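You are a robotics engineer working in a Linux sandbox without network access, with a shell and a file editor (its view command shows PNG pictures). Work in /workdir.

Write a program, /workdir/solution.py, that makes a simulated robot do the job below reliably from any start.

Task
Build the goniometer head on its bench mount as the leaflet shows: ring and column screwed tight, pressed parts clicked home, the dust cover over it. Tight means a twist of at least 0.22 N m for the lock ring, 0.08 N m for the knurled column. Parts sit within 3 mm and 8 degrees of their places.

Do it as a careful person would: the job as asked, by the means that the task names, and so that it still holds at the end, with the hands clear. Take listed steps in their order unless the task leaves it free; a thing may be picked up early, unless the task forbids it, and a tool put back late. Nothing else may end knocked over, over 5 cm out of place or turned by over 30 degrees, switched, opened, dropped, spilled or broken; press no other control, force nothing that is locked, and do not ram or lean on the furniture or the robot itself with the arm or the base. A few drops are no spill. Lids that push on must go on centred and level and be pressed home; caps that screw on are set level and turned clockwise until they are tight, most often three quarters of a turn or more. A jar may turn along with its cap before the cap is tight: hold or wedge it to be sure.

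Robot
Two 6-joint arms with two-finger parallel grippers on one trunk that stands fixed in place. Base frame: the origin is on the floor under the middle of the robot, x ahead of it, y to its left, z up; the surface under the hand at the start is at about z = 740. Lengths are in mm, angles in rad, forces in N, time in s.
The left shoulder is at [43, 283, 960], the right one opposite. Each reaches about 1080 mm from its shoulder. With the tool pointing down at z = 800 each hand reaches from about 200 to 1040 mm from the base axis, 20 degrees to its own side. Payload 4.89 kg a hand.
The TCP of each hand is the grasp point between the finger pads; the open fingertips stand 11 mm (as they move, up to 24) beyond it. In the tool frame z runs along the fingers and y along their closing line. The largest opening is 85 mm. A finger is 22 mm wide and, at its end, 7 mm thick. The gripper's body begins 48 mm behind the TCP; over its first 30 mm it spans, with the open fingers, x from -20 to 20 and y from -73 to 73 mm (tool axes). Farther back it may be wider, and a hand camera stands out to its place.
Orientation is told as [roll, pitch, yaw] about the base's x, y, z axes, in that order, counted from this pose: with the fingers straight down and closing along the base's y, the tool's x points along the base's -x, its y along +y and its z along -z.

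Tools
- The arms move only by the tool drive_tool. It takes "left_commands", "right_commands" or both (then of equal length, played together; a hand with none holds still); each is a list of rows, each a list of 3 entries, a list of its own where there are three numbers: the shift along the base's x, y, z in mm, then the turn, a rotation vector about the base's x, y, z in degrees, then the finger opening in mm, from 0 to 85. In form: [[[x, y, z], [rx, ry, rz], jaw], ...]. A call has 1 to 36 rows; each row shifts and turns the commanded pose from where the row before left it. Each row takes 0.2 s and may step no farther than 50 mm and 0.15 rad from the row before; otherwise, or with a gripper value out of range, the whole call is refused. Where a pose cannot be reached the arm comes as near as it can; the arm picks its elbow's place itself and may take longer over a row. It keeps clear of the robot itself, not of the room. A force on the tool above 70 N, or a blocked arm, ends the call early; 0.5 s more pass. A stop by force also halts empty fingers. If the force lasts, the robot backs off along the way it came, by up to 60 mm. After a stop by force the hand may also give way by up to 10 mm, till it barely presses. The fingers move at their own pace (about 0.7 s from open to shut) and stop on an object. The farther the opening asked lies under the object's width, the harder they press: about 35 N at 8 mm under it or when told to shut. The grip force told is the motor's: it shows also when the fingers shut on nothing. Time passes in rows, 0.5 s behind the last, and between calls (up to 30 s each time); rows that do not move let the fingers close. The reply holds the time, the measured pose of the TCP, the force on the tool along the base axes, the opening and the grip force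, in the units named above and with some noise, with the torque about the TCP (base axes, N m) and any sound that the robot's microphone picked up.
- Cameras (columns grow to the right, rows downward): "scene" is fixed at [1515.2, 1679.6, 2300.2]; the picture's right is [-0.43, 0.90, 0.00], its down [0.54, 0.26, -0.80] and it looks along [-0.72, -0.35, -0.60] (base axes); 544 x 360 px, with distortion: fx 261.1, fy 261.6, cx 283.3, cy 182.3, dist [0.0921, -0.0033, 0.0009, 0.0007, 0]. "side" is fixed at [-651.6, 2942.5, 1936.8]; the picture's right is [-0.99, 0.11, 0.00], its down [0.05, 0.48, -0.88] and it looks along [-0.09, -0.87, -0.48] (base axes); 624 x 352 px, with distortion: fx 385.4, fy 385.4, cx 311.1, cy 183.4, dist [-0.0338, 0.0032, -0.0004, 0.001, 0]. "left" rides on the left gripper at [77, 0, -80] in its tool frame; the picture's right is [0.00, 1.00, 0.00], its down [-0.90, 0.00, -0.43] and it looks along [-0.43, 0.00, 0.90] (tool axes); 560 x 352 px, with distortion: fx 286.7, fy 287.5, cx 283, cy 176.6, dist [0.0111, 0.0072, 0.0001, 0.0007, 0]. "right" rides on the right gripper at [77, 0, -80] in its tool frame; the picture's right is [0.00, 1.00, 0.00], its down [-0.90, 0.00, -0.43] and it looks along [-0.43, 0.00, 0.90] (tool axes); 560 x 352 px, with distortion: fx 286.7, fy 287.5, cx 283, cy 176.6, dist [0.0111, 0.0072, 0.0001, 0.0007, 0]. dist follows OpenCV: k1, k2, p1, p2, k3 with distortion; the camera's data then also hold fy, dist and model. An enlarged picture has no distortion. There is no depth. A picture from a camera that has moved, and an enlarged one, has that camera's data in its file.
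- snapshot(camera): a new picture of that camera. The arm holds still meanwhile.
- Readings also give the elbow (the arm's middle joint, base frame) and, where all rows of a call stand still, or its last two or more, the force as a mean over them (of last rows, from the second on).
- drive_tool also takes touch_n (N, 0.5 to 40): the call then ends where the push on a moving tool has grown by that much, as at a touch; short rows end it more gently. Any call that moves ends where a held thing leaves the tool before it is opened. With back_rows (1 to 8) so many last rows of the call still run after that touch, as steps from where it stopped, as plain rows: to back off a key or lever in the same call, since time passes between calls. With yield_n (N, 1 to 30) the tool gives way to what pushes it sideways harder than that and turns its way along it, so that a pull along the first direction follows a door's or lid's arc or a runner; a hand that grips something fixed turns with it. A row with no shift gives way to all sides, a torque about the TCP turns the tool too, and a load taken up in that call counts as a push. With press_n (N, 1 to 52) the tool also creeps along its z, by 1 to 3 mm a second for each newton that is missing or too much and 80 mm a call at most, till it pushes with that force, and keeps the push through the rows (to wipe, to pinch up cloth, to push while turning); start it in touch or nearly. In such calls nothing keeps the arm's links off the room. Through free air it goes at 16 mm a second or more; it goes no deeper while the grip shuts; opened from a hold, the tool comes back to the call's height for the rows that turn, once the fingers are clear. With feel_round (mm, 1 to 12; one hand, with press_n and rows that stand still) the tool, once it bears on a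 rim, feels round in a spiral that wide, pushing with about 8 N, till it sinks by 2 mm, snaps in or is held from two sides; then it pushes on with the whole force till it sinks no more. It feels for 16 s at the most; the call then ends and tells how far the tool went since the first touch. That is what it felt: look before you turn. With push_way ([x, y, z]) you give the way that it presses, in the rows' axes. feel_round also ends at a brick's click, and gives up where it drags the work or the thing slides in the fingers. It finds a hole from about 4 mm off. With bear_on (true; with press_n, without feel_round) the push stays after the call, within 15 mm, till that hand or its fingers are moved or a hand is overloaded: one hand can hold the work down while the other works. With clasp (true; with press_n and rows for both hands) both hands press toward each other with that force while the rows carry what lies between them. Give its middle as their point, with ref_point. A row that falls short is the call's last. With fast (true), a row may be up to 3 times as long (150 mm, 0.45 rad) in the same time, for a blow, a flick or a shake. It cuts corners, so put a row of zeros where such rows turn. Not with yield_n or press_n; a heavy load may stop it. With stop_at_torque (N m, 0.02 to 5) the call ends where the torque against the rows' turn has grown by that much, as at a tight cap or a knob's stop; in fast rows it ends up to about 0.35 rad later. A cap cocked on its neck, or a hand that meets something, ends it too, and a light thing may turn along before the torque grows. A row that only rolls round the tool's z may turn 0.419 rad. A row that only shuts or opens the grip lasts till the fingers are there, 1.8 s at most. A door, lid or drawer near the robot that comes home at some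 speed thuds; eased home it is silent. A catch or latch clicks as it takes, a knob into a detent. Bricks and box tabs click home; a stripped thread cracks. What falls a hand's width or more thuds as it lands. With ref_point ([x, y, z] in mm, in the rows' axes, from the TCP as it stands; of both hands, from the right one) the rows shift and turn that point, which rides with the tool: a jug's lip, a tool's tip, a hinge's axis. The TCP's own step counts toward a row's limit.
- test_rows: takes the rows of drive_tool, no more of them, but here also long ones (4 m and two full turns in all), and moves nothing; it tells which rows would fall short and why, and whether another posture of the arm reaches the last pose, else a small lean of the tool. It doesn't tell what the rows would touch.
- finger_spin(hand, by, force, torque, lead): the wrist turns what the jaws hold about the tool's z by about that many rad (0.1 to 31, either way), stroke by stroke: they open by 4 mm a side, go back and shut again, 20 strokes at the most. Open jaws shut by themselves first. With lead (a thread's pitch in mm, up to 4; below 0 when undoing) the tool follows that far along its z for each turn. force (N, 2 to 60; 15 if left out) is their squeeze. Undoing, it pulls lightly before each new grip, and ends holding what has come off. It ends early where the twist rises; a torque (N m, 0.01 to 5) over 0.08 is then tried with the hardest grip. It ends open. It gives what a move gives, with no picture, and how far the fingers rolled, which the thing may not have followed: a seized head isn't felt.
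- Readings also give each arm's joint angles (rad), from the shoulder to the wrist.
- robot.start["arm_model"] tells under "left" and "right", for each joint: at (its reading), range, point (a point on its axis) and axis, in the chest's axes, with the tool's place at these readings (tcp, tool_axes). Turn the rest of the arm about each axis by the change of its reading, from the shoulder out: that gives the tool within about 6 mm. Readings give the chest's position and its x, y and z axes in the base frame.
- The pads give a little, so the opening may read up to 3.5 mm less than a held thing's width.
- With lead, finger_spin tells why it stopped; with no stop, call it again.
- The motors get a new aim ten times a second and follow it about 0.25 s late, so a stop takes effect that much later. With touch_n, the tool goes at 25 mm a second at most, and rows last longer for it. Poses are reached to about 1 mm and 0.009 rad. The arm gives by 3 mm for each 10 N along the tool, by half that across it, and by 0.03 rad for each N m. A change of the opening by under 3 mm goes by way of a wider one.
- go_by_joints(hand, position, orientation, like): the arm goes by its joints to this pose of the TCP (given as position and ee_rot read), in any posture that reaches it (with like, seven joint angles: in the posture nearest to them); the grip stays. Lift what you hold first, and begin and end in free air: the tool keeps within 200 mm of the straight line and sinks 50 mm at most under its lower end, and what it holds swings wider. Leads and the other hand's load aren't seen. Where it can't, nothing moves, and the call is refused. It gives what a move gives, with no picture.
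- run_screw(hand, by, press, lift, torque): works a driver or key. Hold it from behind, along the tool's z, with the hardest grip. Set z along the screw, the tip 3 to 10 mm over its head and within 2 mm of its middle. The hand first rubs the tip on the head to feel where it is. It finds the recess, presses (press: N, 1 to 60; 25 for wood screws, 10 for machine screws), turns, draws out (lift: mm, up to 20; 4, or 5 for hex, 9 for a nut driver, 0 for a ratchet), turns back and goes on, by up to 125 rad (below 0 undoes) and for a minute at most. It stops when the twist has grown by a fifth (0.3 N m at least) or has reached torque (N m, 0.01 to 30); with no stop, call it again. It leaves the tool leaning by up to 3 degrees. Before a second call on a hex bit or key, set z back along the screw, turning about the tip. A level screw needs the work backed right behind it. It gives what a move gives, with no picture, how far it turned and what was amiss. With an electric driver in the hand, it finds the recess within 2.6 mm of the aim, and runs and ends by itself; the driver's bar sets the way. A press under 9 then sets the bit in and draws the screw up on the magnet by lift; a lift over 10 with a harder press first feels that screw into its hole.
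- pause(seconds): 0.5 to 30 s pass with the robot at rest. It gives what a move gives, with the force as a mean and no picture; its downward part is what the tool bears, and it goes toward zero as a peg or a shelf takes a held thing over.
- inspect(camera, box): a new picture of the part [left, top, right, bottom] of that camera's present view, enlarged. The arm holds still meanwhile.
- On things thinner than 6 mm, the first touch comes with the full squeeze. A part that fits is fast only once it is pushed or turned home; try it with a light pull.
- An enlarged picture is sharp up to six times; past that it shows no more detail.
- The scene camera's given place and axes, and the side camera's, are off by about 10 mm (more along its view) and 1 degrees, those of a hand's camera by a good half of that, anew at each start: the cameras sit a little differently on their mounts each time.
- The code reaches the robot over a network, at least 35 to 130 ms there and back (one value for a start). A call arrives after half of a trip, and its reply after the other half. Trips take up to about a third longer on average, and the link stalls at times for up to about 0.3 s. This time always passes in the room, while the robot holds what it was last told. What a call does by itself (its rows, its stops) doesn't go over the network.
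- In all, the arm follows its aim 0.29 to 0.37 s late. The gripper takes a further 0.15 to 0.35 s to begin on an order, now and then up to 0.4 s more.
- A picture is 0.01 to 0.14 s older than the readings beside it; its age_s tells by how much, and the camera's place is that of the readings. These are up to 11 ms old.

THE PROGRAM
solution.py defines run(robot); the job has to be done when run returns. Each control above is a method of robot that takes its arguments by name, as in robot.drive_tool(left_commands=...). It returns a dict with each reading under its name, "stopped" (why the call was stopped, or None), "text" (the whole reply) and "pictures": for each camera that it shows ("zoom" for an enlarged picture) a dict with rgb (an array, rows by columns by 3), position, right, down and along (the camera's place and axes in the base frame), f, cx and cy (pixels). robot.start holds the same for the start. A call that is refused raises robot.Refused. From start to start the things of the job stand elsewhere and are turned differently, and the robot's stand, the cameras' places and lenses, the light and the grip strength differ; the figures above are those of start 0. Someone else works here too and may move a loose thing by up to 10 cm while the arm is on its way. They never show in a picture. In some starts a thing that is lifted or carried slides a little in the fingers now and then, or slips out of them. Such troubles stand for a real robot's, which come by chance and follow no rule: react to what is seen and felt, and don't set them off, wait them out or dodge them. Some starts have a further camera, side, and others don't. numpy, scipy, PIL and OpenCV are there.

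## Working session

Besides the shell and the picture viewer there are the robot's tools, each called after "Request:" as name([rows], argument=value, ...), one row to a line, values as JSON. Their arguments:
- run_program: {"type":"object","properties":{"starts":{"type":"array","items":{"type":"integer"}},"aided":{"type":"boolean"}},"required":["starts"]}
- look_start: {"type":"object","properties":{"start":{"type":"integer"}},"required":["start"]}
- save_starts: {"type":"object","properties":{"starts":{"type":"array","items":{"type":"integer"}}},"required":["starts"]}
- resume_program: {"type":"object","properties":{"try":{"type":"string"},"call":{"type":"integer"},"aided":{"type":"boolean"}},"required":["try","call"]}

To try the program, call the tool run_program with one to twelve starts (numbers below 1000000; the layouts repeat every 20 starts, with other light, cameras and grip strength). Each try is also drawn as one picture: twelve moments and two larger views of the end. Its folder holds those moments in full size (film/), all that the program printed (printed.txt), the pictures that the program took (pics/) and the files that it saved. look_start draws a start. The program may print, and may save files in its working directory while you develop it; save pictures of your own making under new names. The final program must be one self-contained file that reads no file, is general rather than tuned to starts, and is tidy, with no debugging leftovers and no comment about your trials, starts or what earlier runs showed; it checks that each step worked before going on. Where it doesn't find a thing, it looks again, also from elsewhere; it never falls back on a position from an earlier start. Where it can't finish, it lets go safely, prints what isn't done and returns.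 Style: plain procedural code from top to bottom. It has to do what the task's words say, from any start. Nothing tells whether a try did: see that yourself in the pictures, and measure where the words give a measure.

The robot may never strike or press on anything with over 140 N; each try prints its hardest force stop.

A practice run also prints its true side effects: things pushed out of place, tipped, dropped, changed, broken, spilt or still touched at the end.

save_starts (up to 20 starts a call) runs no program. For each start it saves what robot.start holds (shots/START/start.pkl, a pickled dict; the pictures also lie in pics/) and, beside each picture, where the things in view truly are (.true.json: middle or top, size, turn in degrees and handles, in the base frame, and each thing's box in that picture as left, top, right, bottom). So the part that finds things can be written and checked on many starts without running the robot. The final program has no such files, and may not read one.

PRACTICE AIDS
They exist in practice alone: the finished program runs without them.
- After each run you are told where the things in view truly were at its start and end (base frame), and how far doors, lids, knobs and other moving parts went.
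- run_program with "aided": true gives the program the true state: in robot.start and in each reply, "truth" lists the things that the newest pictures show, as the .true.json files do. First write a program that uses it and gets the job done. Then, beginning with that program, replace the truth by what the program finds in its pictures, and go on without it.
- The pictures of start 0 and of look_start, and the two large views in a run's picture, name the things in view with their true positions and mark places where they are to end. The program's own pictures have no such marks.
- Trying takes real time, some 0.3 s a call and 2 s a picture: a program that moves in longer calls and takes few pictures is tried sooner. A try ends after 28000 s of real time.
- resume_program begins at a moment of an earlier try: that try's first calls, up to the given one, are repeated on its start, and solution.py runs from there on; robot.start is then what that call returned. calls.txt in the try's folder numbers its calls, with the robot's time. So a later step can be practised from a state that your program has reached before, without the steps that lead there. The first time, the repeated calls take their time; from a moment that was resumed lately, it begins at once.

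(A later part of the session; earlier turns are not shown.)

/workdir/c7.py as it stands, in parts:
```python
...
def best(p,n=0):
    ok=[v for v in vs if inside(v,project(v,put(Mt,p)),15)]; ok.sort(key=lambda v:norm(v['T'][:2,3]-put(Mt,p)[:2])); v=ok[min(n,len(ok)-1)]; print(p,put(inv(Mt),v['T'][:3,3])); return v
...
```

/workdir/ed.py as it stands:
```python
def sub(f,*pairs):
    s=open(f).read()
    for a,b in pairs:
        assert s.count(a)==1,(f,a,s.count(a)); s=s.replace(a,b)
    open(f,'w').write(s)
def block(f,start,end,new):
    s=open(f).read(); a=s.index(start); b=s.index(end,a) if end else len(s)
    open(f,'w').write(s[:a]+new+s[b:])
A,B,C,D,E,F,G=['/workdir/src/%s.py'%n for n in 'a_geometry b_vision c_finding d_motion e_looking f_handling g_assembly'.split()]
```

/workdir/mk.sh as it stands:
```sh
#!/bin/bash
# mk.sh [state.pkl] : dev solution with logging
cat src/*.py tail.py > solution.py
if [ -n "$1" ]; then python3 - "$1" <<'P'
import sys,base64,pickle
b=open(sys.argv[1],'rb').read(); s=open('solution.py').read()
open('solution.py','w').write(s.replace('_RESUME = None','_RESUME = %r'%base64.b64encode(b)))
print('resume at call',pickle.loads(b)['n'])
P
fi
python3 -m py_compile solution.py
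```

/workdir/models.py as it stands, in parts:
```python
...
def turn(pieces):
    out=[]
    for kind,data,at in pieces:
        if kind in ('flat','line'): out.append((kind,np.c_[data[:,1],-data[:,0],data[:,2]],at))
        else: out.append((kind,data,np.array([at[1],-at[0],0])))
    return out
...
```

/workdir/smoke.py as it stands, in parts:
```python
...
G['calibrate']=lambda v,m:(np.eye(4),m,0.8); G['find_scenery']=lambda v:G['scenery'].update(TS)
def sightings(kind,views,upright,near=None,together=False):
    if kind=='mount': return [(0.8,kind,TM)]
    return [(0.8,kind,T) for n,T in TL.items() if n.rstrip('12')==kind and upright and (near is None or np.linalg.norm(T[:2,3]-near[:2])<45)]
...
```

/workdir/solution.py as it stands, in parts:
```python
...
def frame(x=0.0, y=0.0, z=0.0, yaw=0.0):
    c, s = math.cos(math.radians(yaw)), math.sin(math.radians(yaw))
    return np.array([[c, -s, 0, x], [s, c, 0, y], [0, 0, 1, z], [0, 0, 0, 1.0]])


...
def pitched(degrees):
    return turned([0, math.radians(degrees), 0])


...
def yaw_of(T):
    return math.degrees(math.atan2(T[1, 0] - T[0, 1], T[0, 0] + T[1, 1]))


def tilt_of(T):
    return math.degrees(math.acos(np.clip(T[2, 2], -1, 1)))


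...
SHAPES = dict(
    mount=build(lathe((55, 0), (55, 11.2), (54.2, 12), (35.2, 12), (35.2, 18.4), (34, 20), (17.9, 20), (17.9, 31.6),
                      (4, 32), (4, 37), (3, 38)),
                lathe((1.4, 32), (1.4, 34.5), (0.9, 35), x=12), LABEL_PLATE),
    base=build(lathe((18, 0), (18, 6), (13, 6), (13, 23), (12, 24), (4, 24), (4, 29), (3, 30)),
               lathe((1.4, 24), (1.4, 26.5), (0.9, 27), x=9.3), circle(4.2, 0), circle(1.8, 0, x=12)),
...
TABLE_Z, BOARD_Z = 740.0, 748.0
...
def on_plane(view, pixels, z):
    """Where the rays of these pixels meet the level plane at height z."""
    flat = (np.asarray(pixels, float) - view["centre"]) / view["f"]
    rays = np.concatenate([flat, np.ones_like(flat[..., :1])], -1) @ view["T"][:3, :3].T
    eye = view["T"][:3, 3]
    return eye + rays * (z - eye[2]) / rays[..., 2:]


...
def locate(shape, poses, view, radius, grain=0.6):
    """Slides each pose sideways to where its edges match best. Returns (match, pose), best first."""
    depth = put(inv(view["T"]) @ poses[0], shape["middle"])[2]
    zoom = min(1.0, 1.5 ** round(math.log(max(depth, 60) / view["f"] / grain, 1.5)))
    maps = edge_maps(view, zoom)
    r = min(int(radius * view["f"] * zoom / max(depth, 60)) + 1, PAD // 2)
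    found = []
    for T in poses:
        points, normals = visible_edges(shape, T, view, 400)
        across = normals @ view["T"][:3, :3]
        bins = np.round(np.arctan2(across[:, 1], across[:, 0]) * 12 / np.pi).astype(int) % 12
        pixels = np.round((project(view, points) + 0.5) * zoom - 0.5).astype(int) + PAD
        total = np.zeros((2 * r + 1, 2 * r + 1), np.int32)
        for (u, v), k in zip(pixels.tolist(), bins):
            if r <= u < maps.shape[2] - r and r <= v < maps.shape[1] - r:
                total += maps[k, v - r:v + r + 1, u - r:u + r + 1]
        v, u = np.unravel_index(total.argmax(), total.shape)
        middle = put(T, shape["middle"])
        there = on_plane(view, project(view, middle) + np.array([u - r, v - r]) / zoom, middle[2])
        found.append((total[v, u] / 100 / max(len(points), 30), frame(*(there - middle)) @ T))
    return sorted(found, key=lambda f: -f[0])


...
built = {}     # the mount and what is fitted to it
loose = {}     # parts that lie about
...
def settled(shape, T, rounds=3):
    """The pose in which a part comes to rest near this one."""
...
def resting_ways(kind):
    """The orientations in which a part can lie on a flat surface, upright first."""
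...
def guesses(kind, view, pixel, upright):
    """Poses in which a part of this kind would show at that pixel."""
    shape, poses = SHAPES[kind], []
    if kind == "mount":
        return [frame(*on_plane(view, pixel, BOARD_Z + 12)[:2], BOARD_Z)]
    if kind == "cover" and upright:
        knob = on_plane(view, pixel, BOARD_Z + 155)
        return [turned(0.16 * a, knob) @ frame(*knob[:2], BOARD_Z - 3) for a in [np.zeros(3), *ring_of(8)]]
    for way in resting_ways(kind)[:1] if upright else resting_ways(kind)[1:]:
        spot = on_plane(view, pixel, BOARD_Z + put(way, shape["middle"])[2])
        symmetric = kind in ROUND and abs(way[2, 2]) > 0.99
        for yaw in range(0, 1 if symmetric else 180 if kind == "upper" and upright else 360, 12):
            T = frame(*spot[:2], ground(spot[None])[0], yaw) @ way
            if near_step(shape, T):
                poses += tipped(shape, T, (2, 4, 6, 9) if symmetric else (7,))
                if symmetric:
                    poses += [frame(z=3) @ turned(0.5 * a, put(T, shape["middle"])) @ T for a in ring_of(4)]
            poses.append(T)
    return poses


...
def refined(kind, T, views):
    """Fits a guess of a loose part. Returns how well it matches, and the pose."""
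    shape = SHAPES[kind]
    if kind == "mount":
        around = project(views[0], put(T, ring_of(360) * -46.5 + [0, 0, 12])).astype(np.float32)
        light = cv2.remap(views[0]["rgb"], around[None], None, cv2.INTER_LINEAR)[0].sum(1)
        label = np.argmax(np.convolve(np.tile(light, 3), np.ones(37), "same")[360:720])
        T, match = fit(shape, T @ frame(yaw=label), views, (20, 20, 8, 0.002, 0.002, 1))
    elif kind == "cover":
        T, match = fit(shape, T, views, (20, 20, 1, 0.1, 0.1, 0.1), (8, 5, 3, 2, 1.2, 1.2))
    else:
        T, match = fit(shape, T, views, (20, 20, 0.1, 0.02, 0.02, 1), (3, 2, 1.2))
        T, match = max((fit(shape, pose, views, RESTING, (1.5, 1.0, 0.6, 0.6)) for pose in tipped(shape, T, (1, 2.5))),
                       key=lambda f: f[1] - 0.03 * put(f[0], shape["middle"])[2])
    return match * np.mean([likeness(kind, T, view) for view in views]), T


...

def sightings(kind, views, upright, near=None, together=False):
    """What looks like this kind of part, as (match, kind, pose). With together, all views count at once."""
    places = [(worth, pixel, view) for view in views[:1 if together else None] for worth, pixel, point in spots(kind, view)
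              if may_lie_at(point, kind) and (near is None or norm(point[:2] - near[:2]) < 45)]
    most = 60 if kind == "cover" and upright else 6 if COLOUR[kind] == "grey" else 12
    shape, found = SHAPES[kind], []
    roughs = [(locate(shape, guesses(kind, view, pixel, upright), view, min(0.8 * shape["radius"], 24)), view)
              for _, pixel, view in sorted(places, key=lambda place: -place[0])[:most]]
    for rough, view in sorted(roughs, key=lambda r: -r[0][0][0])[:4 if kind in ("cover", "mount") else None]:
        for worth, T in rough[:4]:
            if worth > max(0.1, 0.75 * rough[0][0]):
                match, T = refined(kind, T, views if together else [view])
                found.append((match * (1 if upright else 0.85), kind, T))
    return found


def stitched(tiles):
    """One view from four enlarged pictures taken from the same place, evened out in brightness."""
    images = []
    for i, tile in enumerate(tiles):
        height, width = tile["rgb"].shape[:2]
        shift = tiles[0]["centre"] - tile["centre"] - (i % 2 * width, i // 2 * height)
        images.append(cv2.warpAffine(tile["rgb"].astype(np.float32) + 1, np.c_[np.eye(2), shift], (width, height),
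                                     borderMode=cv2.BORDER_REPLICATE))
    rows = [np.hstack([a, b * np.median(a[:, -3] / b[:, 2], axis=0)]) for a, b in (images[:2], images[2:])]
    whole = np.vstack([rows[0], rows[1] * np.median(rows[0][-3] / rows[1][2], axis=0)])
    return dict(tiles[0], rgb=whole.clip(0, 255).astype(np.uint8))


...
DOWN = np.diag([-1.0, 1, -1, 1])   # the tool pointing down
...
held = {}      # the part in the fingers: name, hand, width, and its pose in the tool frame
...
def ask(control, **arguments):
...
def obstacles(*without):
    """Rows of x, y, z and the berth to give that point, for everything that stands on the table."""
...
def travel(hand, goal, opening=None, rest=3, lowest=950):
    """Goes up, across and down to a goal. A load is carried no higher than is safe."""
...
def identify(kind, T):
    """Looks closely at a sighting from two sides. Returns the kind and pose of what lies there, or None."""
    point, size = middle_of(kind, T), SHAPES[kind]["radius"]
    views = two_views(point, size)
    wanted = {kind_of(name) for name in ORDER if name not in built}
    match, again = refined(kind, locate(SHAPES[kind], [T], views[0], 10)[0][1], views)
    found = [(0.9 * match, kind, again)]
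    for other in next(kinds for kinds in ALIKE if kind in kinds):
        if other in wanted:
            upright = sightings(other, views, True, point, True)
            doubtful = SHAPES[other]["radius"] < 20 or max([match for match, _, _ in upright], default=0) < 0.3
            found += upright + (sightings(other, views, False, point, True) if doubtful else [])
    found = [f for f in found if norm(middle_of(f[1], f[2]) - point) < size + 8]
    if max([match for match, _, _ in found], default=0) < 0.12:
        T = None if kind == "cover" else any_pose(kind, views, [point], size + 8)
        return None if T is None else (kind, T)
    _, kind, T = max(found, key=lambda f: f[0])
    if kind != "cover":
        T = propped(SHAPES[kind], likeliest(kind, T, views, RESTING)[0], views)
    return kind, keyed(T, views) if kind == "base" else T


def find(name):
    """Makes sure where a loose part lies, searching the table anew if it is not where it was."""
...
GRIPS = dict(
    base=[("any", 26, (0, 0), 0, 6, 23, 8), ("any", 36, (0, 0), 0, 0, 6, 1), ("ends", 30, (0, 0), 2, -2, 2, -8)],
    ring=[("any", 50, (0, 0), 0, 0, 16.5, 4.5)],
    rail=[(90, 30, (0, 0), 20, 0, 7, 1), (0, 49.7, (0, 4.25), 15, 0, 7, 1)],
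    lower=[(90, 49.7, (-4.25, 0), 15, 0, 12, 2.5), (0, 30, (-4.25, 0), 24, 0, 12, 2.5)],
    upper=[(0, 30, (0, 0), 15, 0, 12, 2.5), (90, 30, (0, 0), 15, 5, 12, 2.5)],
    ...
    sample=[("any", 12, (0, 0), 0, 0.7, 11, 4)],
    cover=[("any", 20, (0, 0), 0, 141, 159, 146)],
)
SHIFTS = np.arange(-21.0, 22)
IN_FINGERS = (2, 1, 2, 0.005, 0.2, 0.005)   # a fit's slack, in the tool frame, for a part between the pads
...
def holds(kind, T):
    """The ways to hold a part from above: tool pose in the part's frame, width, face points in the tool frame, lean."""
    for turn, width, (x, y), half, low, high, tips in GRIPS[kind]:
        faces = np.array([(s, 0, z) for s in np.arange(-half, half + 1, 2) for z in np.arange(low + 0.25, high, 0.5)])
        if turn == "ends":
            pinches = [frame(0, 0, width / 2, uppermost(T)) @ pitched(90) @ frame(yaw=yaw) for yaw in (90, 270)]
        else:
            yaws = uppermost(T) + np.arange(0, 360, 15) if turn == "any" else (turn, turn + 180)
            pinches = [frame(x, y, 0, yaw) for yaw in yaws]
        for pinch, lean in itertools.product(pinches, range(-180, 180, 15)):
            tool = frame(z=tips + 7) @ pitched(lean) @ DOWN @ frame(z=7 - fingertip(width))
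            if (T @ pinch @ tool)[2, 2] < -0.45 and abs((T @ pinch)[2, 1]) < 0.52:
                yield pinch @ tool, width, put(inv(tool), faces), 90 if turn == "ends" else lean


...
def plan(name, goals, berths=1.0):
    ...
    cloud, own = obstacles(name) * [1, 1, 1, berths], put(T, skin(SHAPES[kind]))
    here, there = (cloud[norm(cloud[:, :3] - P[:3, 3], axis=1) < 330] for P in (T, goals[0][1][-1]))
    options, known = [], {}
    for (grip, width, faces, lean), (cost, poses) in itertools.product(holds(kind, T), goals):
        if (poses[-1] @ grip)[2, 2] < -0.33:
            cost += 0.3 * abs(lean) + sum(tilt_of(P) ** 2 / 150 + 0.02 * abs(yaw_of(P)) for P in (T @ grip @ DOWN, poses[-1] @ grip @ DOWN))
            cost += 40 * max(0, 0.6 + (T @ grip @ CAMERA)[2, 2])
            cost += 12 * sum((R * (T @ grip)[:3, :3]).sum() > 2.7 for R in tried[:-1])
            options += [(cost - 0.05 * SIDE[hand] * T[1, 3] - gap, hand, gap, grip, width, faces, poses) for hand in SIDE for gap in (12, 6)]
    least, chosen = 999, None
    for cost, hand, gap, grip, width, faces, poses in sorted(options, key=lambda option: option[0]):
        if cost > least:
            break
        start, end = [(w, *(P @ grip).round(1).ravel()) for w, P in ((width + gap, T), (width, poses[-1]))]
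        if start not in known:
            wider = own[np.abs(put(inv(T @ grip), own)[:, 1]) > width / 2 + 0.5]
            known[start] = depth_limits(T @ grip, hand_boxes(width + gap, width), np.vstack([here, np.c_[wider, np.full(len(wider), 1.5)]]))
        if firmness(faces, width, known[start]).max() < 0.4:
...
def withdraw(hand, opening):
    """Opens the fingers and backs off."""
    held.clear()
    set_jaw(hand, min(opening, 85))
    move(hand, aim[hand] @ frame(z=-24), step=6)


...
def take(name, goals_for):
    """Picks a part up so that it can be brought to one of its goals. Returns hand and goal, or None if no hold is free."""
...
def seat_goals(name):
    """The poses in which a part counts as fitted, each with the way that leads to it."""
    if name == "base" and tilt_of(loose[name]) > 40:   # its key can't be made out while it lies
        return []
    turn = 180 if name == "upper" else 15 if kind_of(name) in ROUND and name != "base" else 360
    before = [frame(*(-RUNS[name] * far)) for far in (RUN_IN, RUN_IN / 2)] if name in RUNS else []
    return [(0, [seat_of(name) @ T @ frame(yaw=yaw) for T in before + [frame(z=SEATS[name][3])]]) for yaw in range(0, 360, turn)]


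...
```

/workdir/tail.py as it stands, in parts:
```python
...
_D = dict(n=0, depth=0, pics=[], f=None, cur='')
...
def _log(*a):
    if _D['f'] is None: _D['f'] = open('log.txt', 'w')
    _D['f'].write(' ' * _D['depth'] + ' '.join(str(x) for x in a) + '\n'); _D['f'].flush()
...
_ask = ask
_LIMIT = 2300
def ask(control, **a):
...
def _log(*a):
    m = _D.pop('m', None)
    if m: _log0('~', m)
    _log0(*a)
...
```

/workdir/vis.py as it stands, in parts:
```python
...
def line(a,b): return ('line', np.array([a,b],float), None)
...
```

Request:
run_program(starts=[348])

```text
start 348: the program ran to its end; ended at 777 s after 466 calls; force stops 0; side effects: none; picture: runs/027_start348/film.png
truly, at the start (base frame, mm): head base middle [389.0, 161.0, 755.0], turned 7.0 degrees; lower slide middle [689.0, 94.0, 757.0], turned -93.0 degrees; upper slide middle [551.0, 266.0, 758.0], turned -17.0 degrees; dust cover middle [350.0, -219.0, 820.0], turned -137.0 degrees; lock ring middle [488.0, 207.0, 756.0], turned 2.0 degrees; rail plate middle [645.0, -126.0, 755.0], turned -76.0 degrees; stop pin middle [587.0, -302.0, 755.0], turned 35.0 degrees; stop pin middle [650.0, -213.0, 763.0], turned -129.0 degrees; knurled column middle [543.0, -148.0, 763.0], turned 129.0 degrees; bench mount middle [570.0, 20.0, 767.0], turned -90.0 degrees; goniometer head board middle [590.0, 20.0, 752.0], turned -90.0 degrees; goniometer head leaflet middle [867.0, 40.0, 873.0], turned -90.0 degrees
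truly, at the end (base frame, mm): head base middle [570.0, 20.0, 795.0], turned -88.0 degrees; lower slide middle [566.0, 20.0, 821.0], turned -92.0 degrees; upper slide middle [570.0, 20.0, 833.0], turned 87.0 degrees; orange sample pin middle [570.0, 20.0, 880.0], turned -86.0 degrees; dust cover middle [570.0, 19.0, 840.0], turned -137.0 degrees; lock ring middle [570.0, 20.0, 782.0], turned -14.0 degrees; rail plate middle [570.0, 24.0, 811.0], turned -90.0 degrees; stop pin middle [549.0, 21.0, 832.0], turned -48.0 degrees; stop pin middle [570.0, 41.0, 820.0], turned 156.0 degrees; knurled column middle [570.0, 20.0, 850.0], turned 114.0 degrees; pin cup middle [570.0, 20.0, 866.0], turned 43.0 degrees; bench mount middle [570.0, 20.0, 767.0], turned -90.0 degrees; goniometer head board middle [590.0, 20.0, 752.0], turned -90.0 degrees; goniometer head leaflet middle [867.0, 40.0, 873.0], turned -90.0 degrees
truly, parts that move: brown carton back top flap turns from 90 (shut) to 0 (open) degrees: 0 at the start, 0 to 0 on the way, 0 at the end
The head is built and covered.
```

```bash
cd /workdir; ls -l --time-style=full-iso runs/027_start348/ | cut -c24-; ls -l --time-style=full-iso solution.py | cut -c24-; ls runs/027_start348/pics | wc -l; nproc; free -g | head -2; ls -l --time-style=full-iso runs/02[46]_*/log.txt | cut -c24-
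```

```text
t   10190 1970-01-01 00:00:00.000000000 +0000 calls.txt
t    4096 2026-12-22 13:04:08.054212574 +0000 film
t 1259730 1970-01-01 00:00:00.000000000 +0000 film.png
t   12288 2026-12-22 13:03:26.989565259 +0000 pics
t      31 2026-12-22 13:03:29.846210963 +0000 printed.txt
t   89533 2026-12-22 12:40:24.785354731 +0000 solution.py
t 89533 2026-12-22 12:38:42.914148246 +0000 solution.py
240
2
               total        used        free      shared  buff/cache   available
Mem:               3           0           3           0           0           3
t  59269 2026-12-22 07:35:59.909211549 +0000 runs/024_start251/log.txt
t  85007 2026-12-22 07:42:59.081225995 +0000 runs/024_start261/log.txt
t  68900 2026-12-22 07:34:56.885209377 +0000 runs/024_start272/log.txt
t  85658 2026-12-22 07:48:28.049237333 +0000 runs/024_start300/log.txt
t  69771 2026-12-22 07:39:10.141218105 +0000 runs/024_start305/log.txt
t  28879 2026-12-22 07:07:48.389153252 +0000 runs/024_start310/log.txt
t  75222 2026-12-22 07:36:37.633212849 +0000 runs/024_start315/log.txt
t  80382 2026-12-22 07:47:10.477234659 +0000 runs/024_start318/log.txt
t 100496 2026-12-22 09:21:21.517429419 +0000 runs/026_start322/log.txt
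t  97832 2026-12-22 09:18:51.901424263 +0000 runs/026_start323/log.txt
t  88250 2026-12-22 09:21:23.661429493 +0000 runs/026_start326/log.txt
t  90504 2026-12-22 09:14:59.537416254 +0000 runs/026_start327/log.txt
t  78552 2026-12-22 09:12:20.981410790 +0000 runs/026_start329/log.txt
t  80105 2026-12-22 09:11:22.921408789 +0000 runs/026_start334/log.txt
t  98096 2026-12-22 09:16:31.309419417 +0000 runs/026_start336/log.txt
t 114947 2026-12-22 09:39:21.573466642 +0000 runs/026_start337/log.txt
```

View /workdir/runs/027_start348/film.png

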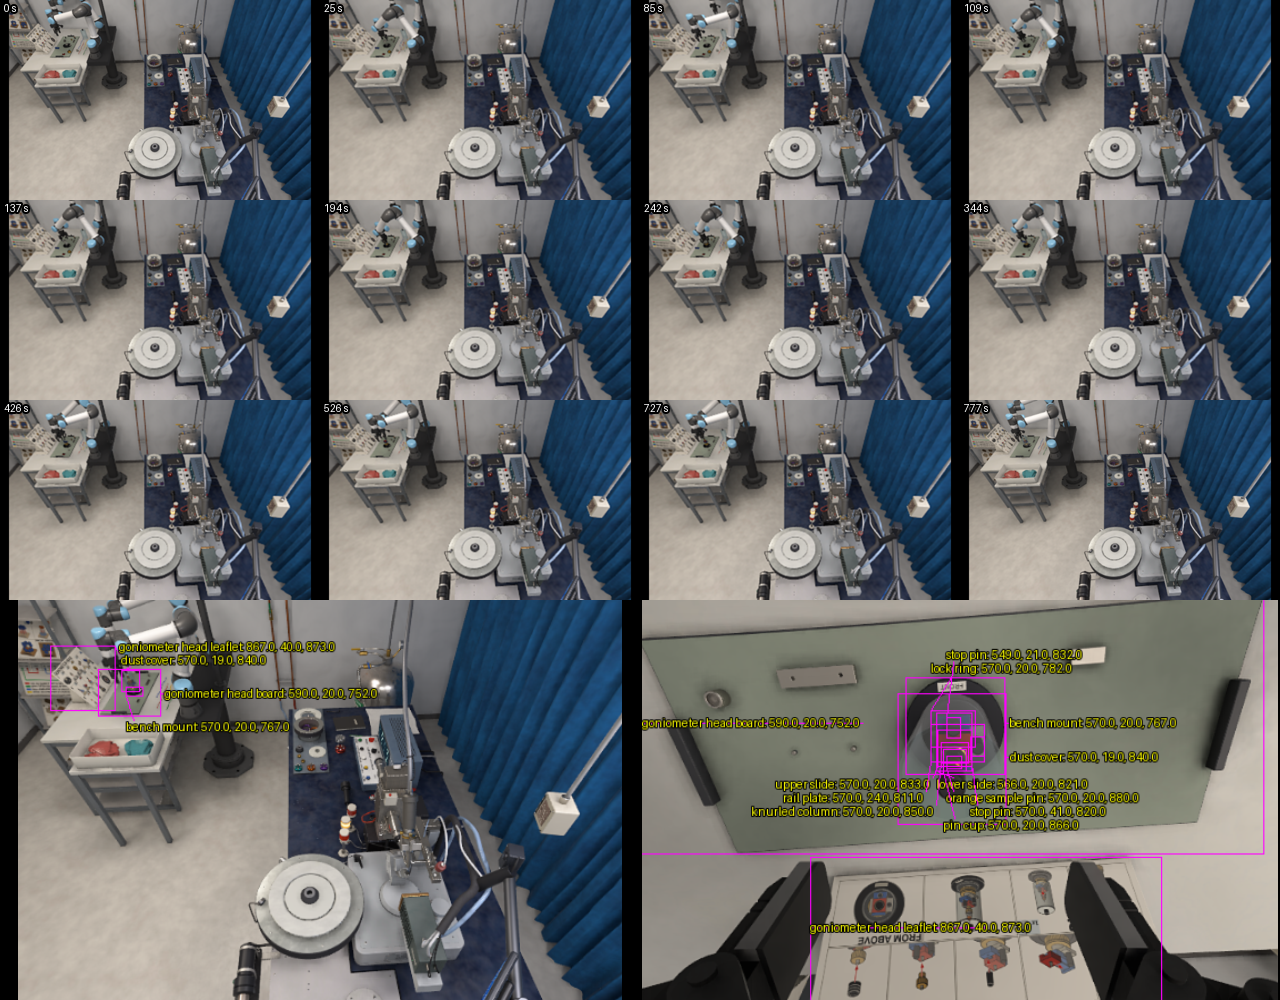

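```bash
cd /workdir; rm -rf src_bak5; cp -r src src_bak5; cat > /tmp/e.py <<'E'
exec(open('/workdir/ed.py').read())
sub(C,('''    for way in resting_ways(kind)[:1] if upright else''','''    if kind == "cover":
        knob = on_plane(view, pixel, BOARD_Z + 39)
        return [settled(shape, frame(*knob, yaw) @ pitched(90) @ frame(z=-150), 1) for yaw in range(0, 360, 4)]
    for way in resting_ways(kind)[:1] if upright else'''),
('''norm(point[:2] - near[:2]) < 45)]
    most = 60 if kind == "cover" and upright else 6''','''norm(point[:2] - near[:2]) < reach)]
    most = 60 if kind == "cover" and upright else 6'''),
('''    places = [(worth, pixel, view) for view in views[:1 if together''','''    reach = 150 if kind == "cover" and not upright else 45
    places = [(worth, pixel, view) for view in views[:1 if together'''),
('''def stitched(tiles):''','''def all_sightings(kind, views, near=None):
    """Sightings of a part standing and, if none is convincing, lying. The cover can only have fallen over in its turn."""
    found = sightings(kind, views, True, near)
    doubtful = SHAPES[kind]["radius"] < 20 or max([match for match, _, _ in found], default=0) < 0.3
    return found + sightings(kind, views, False, near) if doubtful and (kind != "cover" or "sample" in built) else found


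def stitched(tiles):'''),
('''def sightings(kind, views, upright, near=None, together=False):
    """What looks like this kind of part, as (match, kind, pose). With together, all views count at once."""
    reach = 150''','''def sightings(kind, views, upright, near=None):
    """What looks like this kind of part, as (match, kind, pose). Near a given place, all views count at once."""
    together, reach = near is not None, 150'''))
sub(E,('''        found = []
        for kind in dict.fromkeys(map(kind_of, wanted)):
            upright = sightings(kind, views, True)
            doubtful = SHAPES[kind]["radius"] < 20 or max([match for match, _, _ in upright], default=0) < 0.3
            found += upright + (sightings(kind, views, False) if doubtful else [])
''','''        found = [f for kind in dict.fromkeys(map(kind_of, wanted)) for f in all_sightings(kind, views)]
'''),
('''            upright = sightings(other, views, True, point, True)
            doubtful = SHAPES[other]["radius"] < 20 or max([match for match, _, _ in upright], default=0) < 0.3
            found += upright + (sightings(other, views, False, point, True) if doubtful else [])
''','''            found += all_sightings(other, views, point)
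'''))
sub(F,('''    cover=[("any", 20, (0, 0), 0, 141, 159, 146)],
''','''    cover=[("any", 20, (0, 0), 0, 141, 159, 146)],
    lying_cover=[("any", 78, (0, 0), 0, 105, 141, 117)],
'''),
('''tips in GRIPS[kind]:''','''tips in GRIPS["lying_cover" if kind == "cover" and tilt_of(T) > 50 else kind]:'''),
('''for hand in SIDE for gap in (12, 6)]''','''
                        for hand in SIDE for gap in (min(12, 85 - width), 6)]'''),
('''faces, poses) 
''','''faces, poses)
'''))
sub(G,('''    if name == "base" and tilt_of(loose[name]) > 40:   # its key can't be made out while it lies
''','''    if name in ("base", "cover") and tilt_of(loose[name]) > 40:   # these are stood up first, to see the key or get at the knob
'''))
E
python3 /tmp/e.py; cat > hc.txt <<'E'

_fo2 = fit_on
def fit_on(name):
    if name != 'cover': return True
    built['sample'] = built['mount'] @ frame(z=10); _D['cur'] = 'cover'
    find('cover'); hand, goal = take('cover', resting_goals)
    cloud = obstacles(); cloud = cloud[cloud[:, 2] > BOARD_Z + 3][::5, :2]; best = None
    for x, y, a in itertools.product(range(400, 760, 30), range(-360, 361, 30), range(0, 360, 30)):
        if y * SIDE[hand] < -50: continue
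        d = frame(yaw=a)[:2, 0]; line = np.array([x, y]) + np.outer(np.arange(0, 220, 30), d)
        if line[:, 0].min() < 380 or abs(line[:, 1]).max() > 420: continue
        w = norm(line[:, None] - cloud, axis=2).min()
        if best is None or w > best[0]: best = (w, x, y, a)
    _, x, y, a = best; _log('TOPPLE', best)
    T = frame(x, y, BOARD_Z + 30, a) @ pitched(36) @ frame(yaw=-a)
    T = T @ frame(yaw=-yaw_of(T @ inv(held['pose']) @ DOWN))
    travel(hand, T @ inv(held['pose'])); withdraw(hand, 60); ask('pause', seconds=5)
    return _fo2(name)
E
export OMP_NUM_THREADS=1 OPENBLAS_NUM_THREADS=1; sed -i 's/def sightings(kind,views,upright,near=None,together=False)/def sightings(kind,views,upright,near=None)/' smoke.py; ./mk.sh; python3 smoke.py 19 | tail -2; cat hc.txt >> solution.py; sed -i 's/^_LIMIT = 2300/_LIMIT = 620/' solution.py; python3 -m py_compile solution.py
```

```text
The head is built and covered.
```

Request:
run_program(starts=[337,329,322,334], aided=true)

```text
start 337: the program ran to its end; ended at 111 s after 68 calls; force stops 0; side effects: none; picture: runs/028_start337/film.png
truly, at the start (base frame, mm): head base middle [543.0, -73.0, 759.0], turned -91.0 degrees; lower slide middle [588.0, 342.0, 755.0], turned 117.0 degrees; upper slide middle [600.0, 110.0, 758.0], turned 27.0 degrees; orange sample pin middle [605.0, -130.0, 767.0], turned -105.0 degrees; dust cover middle [789.0, -207.0, 828.0], turned -108.0 degrees; lock ring middle [789.0, 121.0, 756.0], turned 168.0 degrees; rail plate middle [767.0, -73.0, 755.0], turned 8.0 degrees; stop pin middle [523.0, 102.0, 755.0], turned -46.0 degrees; knurled column middle [707.0, -60.0, 763.0], turned 100.0 degrees; pin cup middle [679.0, -234.0, 755.0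], turned -152.0 degrees; bench mount middle [670.0, 20.0, 767.0], turned -90.0 degrees; goniometer head board middle [690.0, 20.0, 752.0], turned -90.0 degrees; goniometer head leaflet middle [943.0, 101.0, 873.0], turned -88.0 degrees
truly, at the end (base frame, mm): head base middle [543.0, -73.0, 759.0], turned -91.0 degrees; lower slide middle [588.0, 342.0, 755.0], turned 117.0 degrees; upper slide middle [600.0, 110.0, 758.0], turned 27.0 degrees; orange sample pin middle [605.0, -130.0, 767.0], turned -105.0 degrees; dust cover middle [511.0, -312.0, 779.0], turned -92.0 degrees; lock ring middle [789.0, 121.0, 756.0], turned 168.0 degrees; rail plate middle [767.0, -73.0, 755.0], turned 8.0 degrees; stop pin middle [523.0, 102.0, 755.0], turned -46.0 degrees; stop pin middle [518.0, -199.0, 755.0], turned 98.0 degrees; knurled column middle [707.0, -60.0, 763.0], turned 100.0 degrees
Stopped: Setback('it has left the fingers')
Not done: base, ring, rail, lower, pin1, upper, pin2, column, cup, cover

start 329: the program ran to its end; ended at 312 s after 285 calls; force stops 0; side effects: none; picture: runs/028_start329/film.png
truly, at the start (base frame, mm): head base middle [662.0, 151.0, 763.0], turned -112.0 degrees; lower slide middle [773.0, 147.0, 757.0], turned -140.0 degrees; upper slide middle [582.0, 327.0, 758.0], turned 125.0 degrees; orange sample pin middle [620.0, -230.0, 771.0], turned -90.0 degrees; dust cover middle [854.0, -281.0, 824.0], turned 57.0 degrees; lock ring middle [706.0, 288.0, 756.0], turned -33.0 degrees; rail plate middle [777.0, 255.0, 755.0], turned -71.0 degrees; stop pin middle [614.0, 115.0, 763.0], turned 52.0 degrees; stop pin middle [573.0, -308.0, 746.0], turned 180.0 degrees; knurled column middle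 [620.0, -284.0, 763.0], turned -28.0 degrees; pin cup middle [804.0, 5.0, 755.0], turned 131.0 degrees; bench mount middle [670.0, 20.0, 767.0], turned -90.0 degrees; goniometer head board middle [690.0, 20.0, 752.0], turned -90.0 degrees
truly, at the end (base frame, mm): head base middle [662.0, 151.0, 763.0], turned -112.0 degrees; lower slide middle [773.0, 147.0, 757.0], turned -140.0 degrees; upper slide middle [582.0, 327.0, 758.0], turned 125.0 degrees; orange sample pin middle [620.0, -230.0, 771.0], turned -90.0 degrees; dust cover middle [398.0, 69.0, 779.0], turned 1.0 degrees; lock ring middle [706.0, 288.0, 756.0], turned -33.0 degrees; rail plate middle [777.0, 255.0, 755.0], turned -71.0 degrees; stop pin middle [614.0, 115.0, 763.0], turned 52.0 degrees; stop pin middle [573.0, -308.0, 746.0], turned 180.0 degrees; knurled column middle [620.0, -284.0, 763.0], turned -28.0 degrees; pin cup middle [804.0, 5.0, 755.0], turned 131.0 degrees; bench mount middle [670.0, 20.0, 767.0], turned -90.0 degrees; goniometer head board middle [690.0, 20.0, 752.0], turned -90.0 degrees
Stopped: LookupError('cover')
Not done: base, ring, rail, lower, pin1, upper, pin2, column, cup, cover

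start 322: the program ran to its end; ended at 622 s after 554 calls; force stops 0; side effects: none; picture: runs/028_start322/film.png
truly, at the start (base frame, mm): head base middle [708.0, -108.0, 763.0], turned 56.0 degrees; lower slide middle [615.0, 127.0, 757.0], turned -90.0 degrees; upper slide middle [568.0, 62.0, 758.0], turned -40.0 degrees; dust cover middle [663.0, -249.0, 828.0], turned -105.0 degrees; lock ring middle [469.0, 36.0, 756.0], turned 0.0 degrees; rail plate middle [711.0, 18.0, 755.0], turned 159.0 degrees; stop pin middle [475.0, -88.0, 763.0], turned 144.0 degrees; knurled column middle [754.0, -370.0, 755.0], turned 166.0 degrees; pin cup middle [650.0, 77.0, 755.0], turned 1.0 degrees; bench mount middle [570.0, -30.0, 767.0], turned -90.0 degrees; goniometer head board middle [590.0, -30.0, 752.0], turned -90.0 degrees; goniometer head leaflet middle [857.0, -86.0, 873.0], turned -90.0 degrees
truly, at the end (base frame, mm): head base middle [708.0, -108.0, 763.0], turned 56.0 degrees; lower slide middle [615.0, 127.0, 757.0], turned -90.0 degrees; upper slide middle [568.0, 62.0, 758.0], turned -40.0 degrees; orange sample pin middle [520.0, -280.0, 771.0], turned -90.0 degrees; dust cover middle [404.0, -306.0, 779.0], turned 3.0 degrees; lock ring middle [469.0, 36.0, 756.0], turned 0.0 degrees; rail plate middle [711.0, 18.0, 755.0], turned 159.0 degrees; stop pin middle [414.0, 16.0, 755.0], turned 11.0 degrees; stop pin middle [475.0, -88.0, 763.0], turned 144.0 degrees; knurled column middle [754.0, -370.0, 755.0], turned 166.0 degrees; pin cup middle [650.0, 77.0, 755.0], turned 1.0 degrees; goniometer head leaflet middle [857.0, -86.0, 873.0], turned -90.0 degrees; bench mount middle [570.0, -30.0, 767.0], turned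 -90.0 degrees; goniometer head board middle [590.0, -30.0, 752.0], turned -90.0 degrees
cover: there is no place to look from
cover: there is no place to look from
cover: there is no place to look from
cover: the arm was stopped on its way
cover: there is no place to look from
cover: the arm was stopped on its way
cover: there is no place to look from
^^^^^^^^^^^^^^^
TimeoutError: dev limit

start 334: the program ran to its end; ended at 447 s after 431 calls; force stops 0; side effects: none; picture: runs/028_start334/film.png
truly, at the start (base frame, mm): head base middle [742.0, 12.0, 763.0], turned 6.0 degrees; lower slide middle [755.0, 236.0, 756.0], turned 113.0 degrees; upper slide middle [604.0, 14.0, 758.0], turned 95.0 degrees; orange sample pin middle [570.0, -330.0, 771.0], turned -90.0 degrees; dust cover middle [786.0, -343.0, 826.0], turned 179.0 degrees; lock ring middle [528.0, 102.0, 756.0], turned -1.0 degrees; rail plate middle [504.0, -260.0, 753.0], turned 97.0 degrees; stop pin middle [581.0, -232.0, 763.0], turned 126.0 degrees; stop pin middle [539.0, -109.0, 763.0], turned -117.0 degrees; knurled column middle [792.0, -217.0, 751.0], turned 95.0 degrees; pin cup middle [690.0, -283.0, 755.0], turned 65.0 degrees; bench mount middle [620.0, -80.0, 767.0], turned -90.0 degrees; goniometer head board middle [640.0, -80.0, 752.0], turned -90.0 degrees; goniometer head leaflet middle [900.0, -80.0, 873.0], turned -90.0 degrees
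truly, at the end (base frame, mm): head base middle [742.0, 12.0, 763.0], turned 6.0 degrees; lower slide middle [755.0, 236.0, 756.0], turned 113.0 degrees; upper slide middle [604.0, 14.0, 758.0], turned 95.0 degrees; orange sample pin middle [570.0, -330.0, 771.0], turned -90.0 degrees; dust cover middle [382.0, -54.0, 779.0], turned -177.0 degrees; lock ring middle [528.0, 102.0, 756.0], turned -1.0 degrees; rail plate middle [504.0, -260.0, 753.0], turned 97.0 degrees; stop pin middle [581.0, -232.0, 763.0], turned 126.0 degrees; stop pin middle [539.0, -109.0, 763.0], turned -117.0 degrees; knurled column middle [792.0, -217.0, 751.0], turned 95.0 degrees; pin cup middle [690.0, -283.0, 755.0], turned 65.0 degrees; bench mount middle [620.0, -80.0, 767.0], turned -90.0 degrees; goniometer head board middle [640.0, -80.0, 752.0], turned -90.0 degrees
cover: there is no place to look from
Stopped: LookupError('cover')
Not done: base, ring, rail, lower, pin1, upper, pin2, column, cup, cover
```

```bash
cd /workdir; ls; wc -l src/*.py; diff -r src src_bak5
```

```text
D.pkl
L.sh
MC.sh
__pycache__
c1.py
c10.py
c2.py
c3.py
c4.py
c5.py
c6.py
c7.py
c8.py
c9.py
cal0.py
cal1.py
cal2.py
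dev.py
dims.py
e1.py
e10.py
e2.py
e3.py
e4.py
e5.py
e6.py
e7.py
e8.py
e9.py
ed.py
exp_t.py
f1.py
f10.py
f11.py
f12.py
f2.py
f3.py
f4.py
f5.py
f6.py
f7.py
f8.py
f9.py
hc.txt
lay.py
lib0.py
lib1.py
lib2.py
mc.py
mc_a.txt
mc_b.txt
mem.txt
mk.sh
mkf.py
models.py
mont.py
nl.py
o1.txt
o2.txt
p.out
p1.py
par.sh
pics
q1.py
q2.py
q3.py
q4.py
q5.py
q6.py
rp.py
rs.sh
runs
s1.py
s2.py
short.sh
shots
smoke.py
sol_dev_bak.py
solution.py
src
src_bak1
src_bak2
src_bak3
src_bak4
src_bak5
src_old
start0
tail.py
tb.py
tw.py
v
v.png
vis.py
w1.py
w10.py
w11.py
w12.py
w13.py
w14.py
w15.py
w16.py
w17.py
w18.py
w19.py
w2.py
w20.py
w21.py
w3.py
w4.py
w5.py
w6.py
w7.py
w8.py
w9.py
wm.py
  197 src/a_geometry.py
  199 src/b_vision.py
  295 src/c_finding.py
  240 src/d_motion.py
  242 src/e_looking.py
  272 src/f_handling.py
  376 src/g_assembly.py
 1821 total
diff -r src/c_finding.py src_bak5/c_finding.py
78,80d77
<     if kind == "cover":
<         knob = on_plane(view, pixel, BOARD_Z + 39)
<         return [settled(shape, frame(*knob, yaw) @ pitched(90) @ frame(z=-150), 1) for yaw in range(0, 360, 4)]
245,247c242,243
< def sightings(kind, views, upright, near=None):
<     """What looks like this kind of part, as (match, kind, pose). Near a given place, all views count at once."""
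<     together, reach = near is not None, 150 if kind == "cover" and not upright else 45
---
> def sightings(kind, views, upright, near=None, together=False):
>     """What looks like this kind of part, as (match, kind, pose). With together, all views count at once."""
249c245
<               if may_lie_at(point, kind) and (near is None or norm(point[:2] - near[:2]) < reach)]
---
>               if may_lie_at(point, kind) and (near is None or norm(point[:2] - near[:2]) < 45)]
260,266d255
< 
< 
< def all_sightings(kind, views, near=None):
<     """Sightings of a part standing and, if none is convincing, lying. The cover can only have fallen over in its turn."""
<     found = sightings(kind, views, True, near)
<     doubtful = SHAPES[kind]["radius"] < 20 or max([match for match, _, _ in found], default=0) < 0.3
<     return found + sightings(kind, views, False, near) if doubtful and (kind != "cover" or "sample" in built) else found
diff -r src/e_looking.py src_bak5/e_looking.py
77c77,81
<         found = [f for kind in dict.fromkeys(map(kind_of, wanted)) for f in all_sightings(kind, views)]
---
>         found = []
>         for kind in dict.fromkeys(map(kind_of, wanted)):
>             upright = sightings(kind, views, True)
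>             doubtful = SHAPES[kind]["radius"] < 20 or max([match for match, _, _ in upright], default=0) < 0.3
>             found += upright + (sightings(kind, views, False) if doubtful else [])
208c212,214
<             found += all_sightings(other, views, point)
---
>             upright = sightings(other, views, True, point, True)
>             doubtful = SHAPES[other]["radius"] < 20 or max([match for match, _, _ in upright], default=0) < 0.3
>             found += upright + (sightings(other, views, False, point, True) if doubtful else [])
diff -r src/f_handling.py src_bak5/f_handling.py
18d17
<     lying_cover=[("any", 78, (0, 0), 0, 105, 141, 117)],
46c45
<     for turn, width, (x, y), half, low, high, tips in GRIPS["lying_cover" if kind == "cover" and tilt_of(T) > 50 else kind]:
---
>     for turn, width, (x, y), half, low, high, tips in GRIPS[kind]:
79,80c78
<             options += [(cost - 0.05 * SIDE[hand] * T[1, 3] - gap, hand, gap, grip, width, faces, poses)
<                         for hand in SIDE for gap in (min(12, 85 - width), 6)]
---
>             options += [(cost - 0.05 * SIDE[hand] * T[1, 3] - gap, hand, gap, grip, width, faces, poses) for hand in SIDE for gap in (12, 6)]
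diff -r src/g_assembly.py src_bak5/g_assembly.py
28c28
<     if name in ("base", "cover") and tilt_of(loose[name]) > 40:   # these are stood up first, to see the key or get at the knob
---
>     if name == "base" and tilt_of(loose[name]) > 40:   # its key can't be made out while it lies
```

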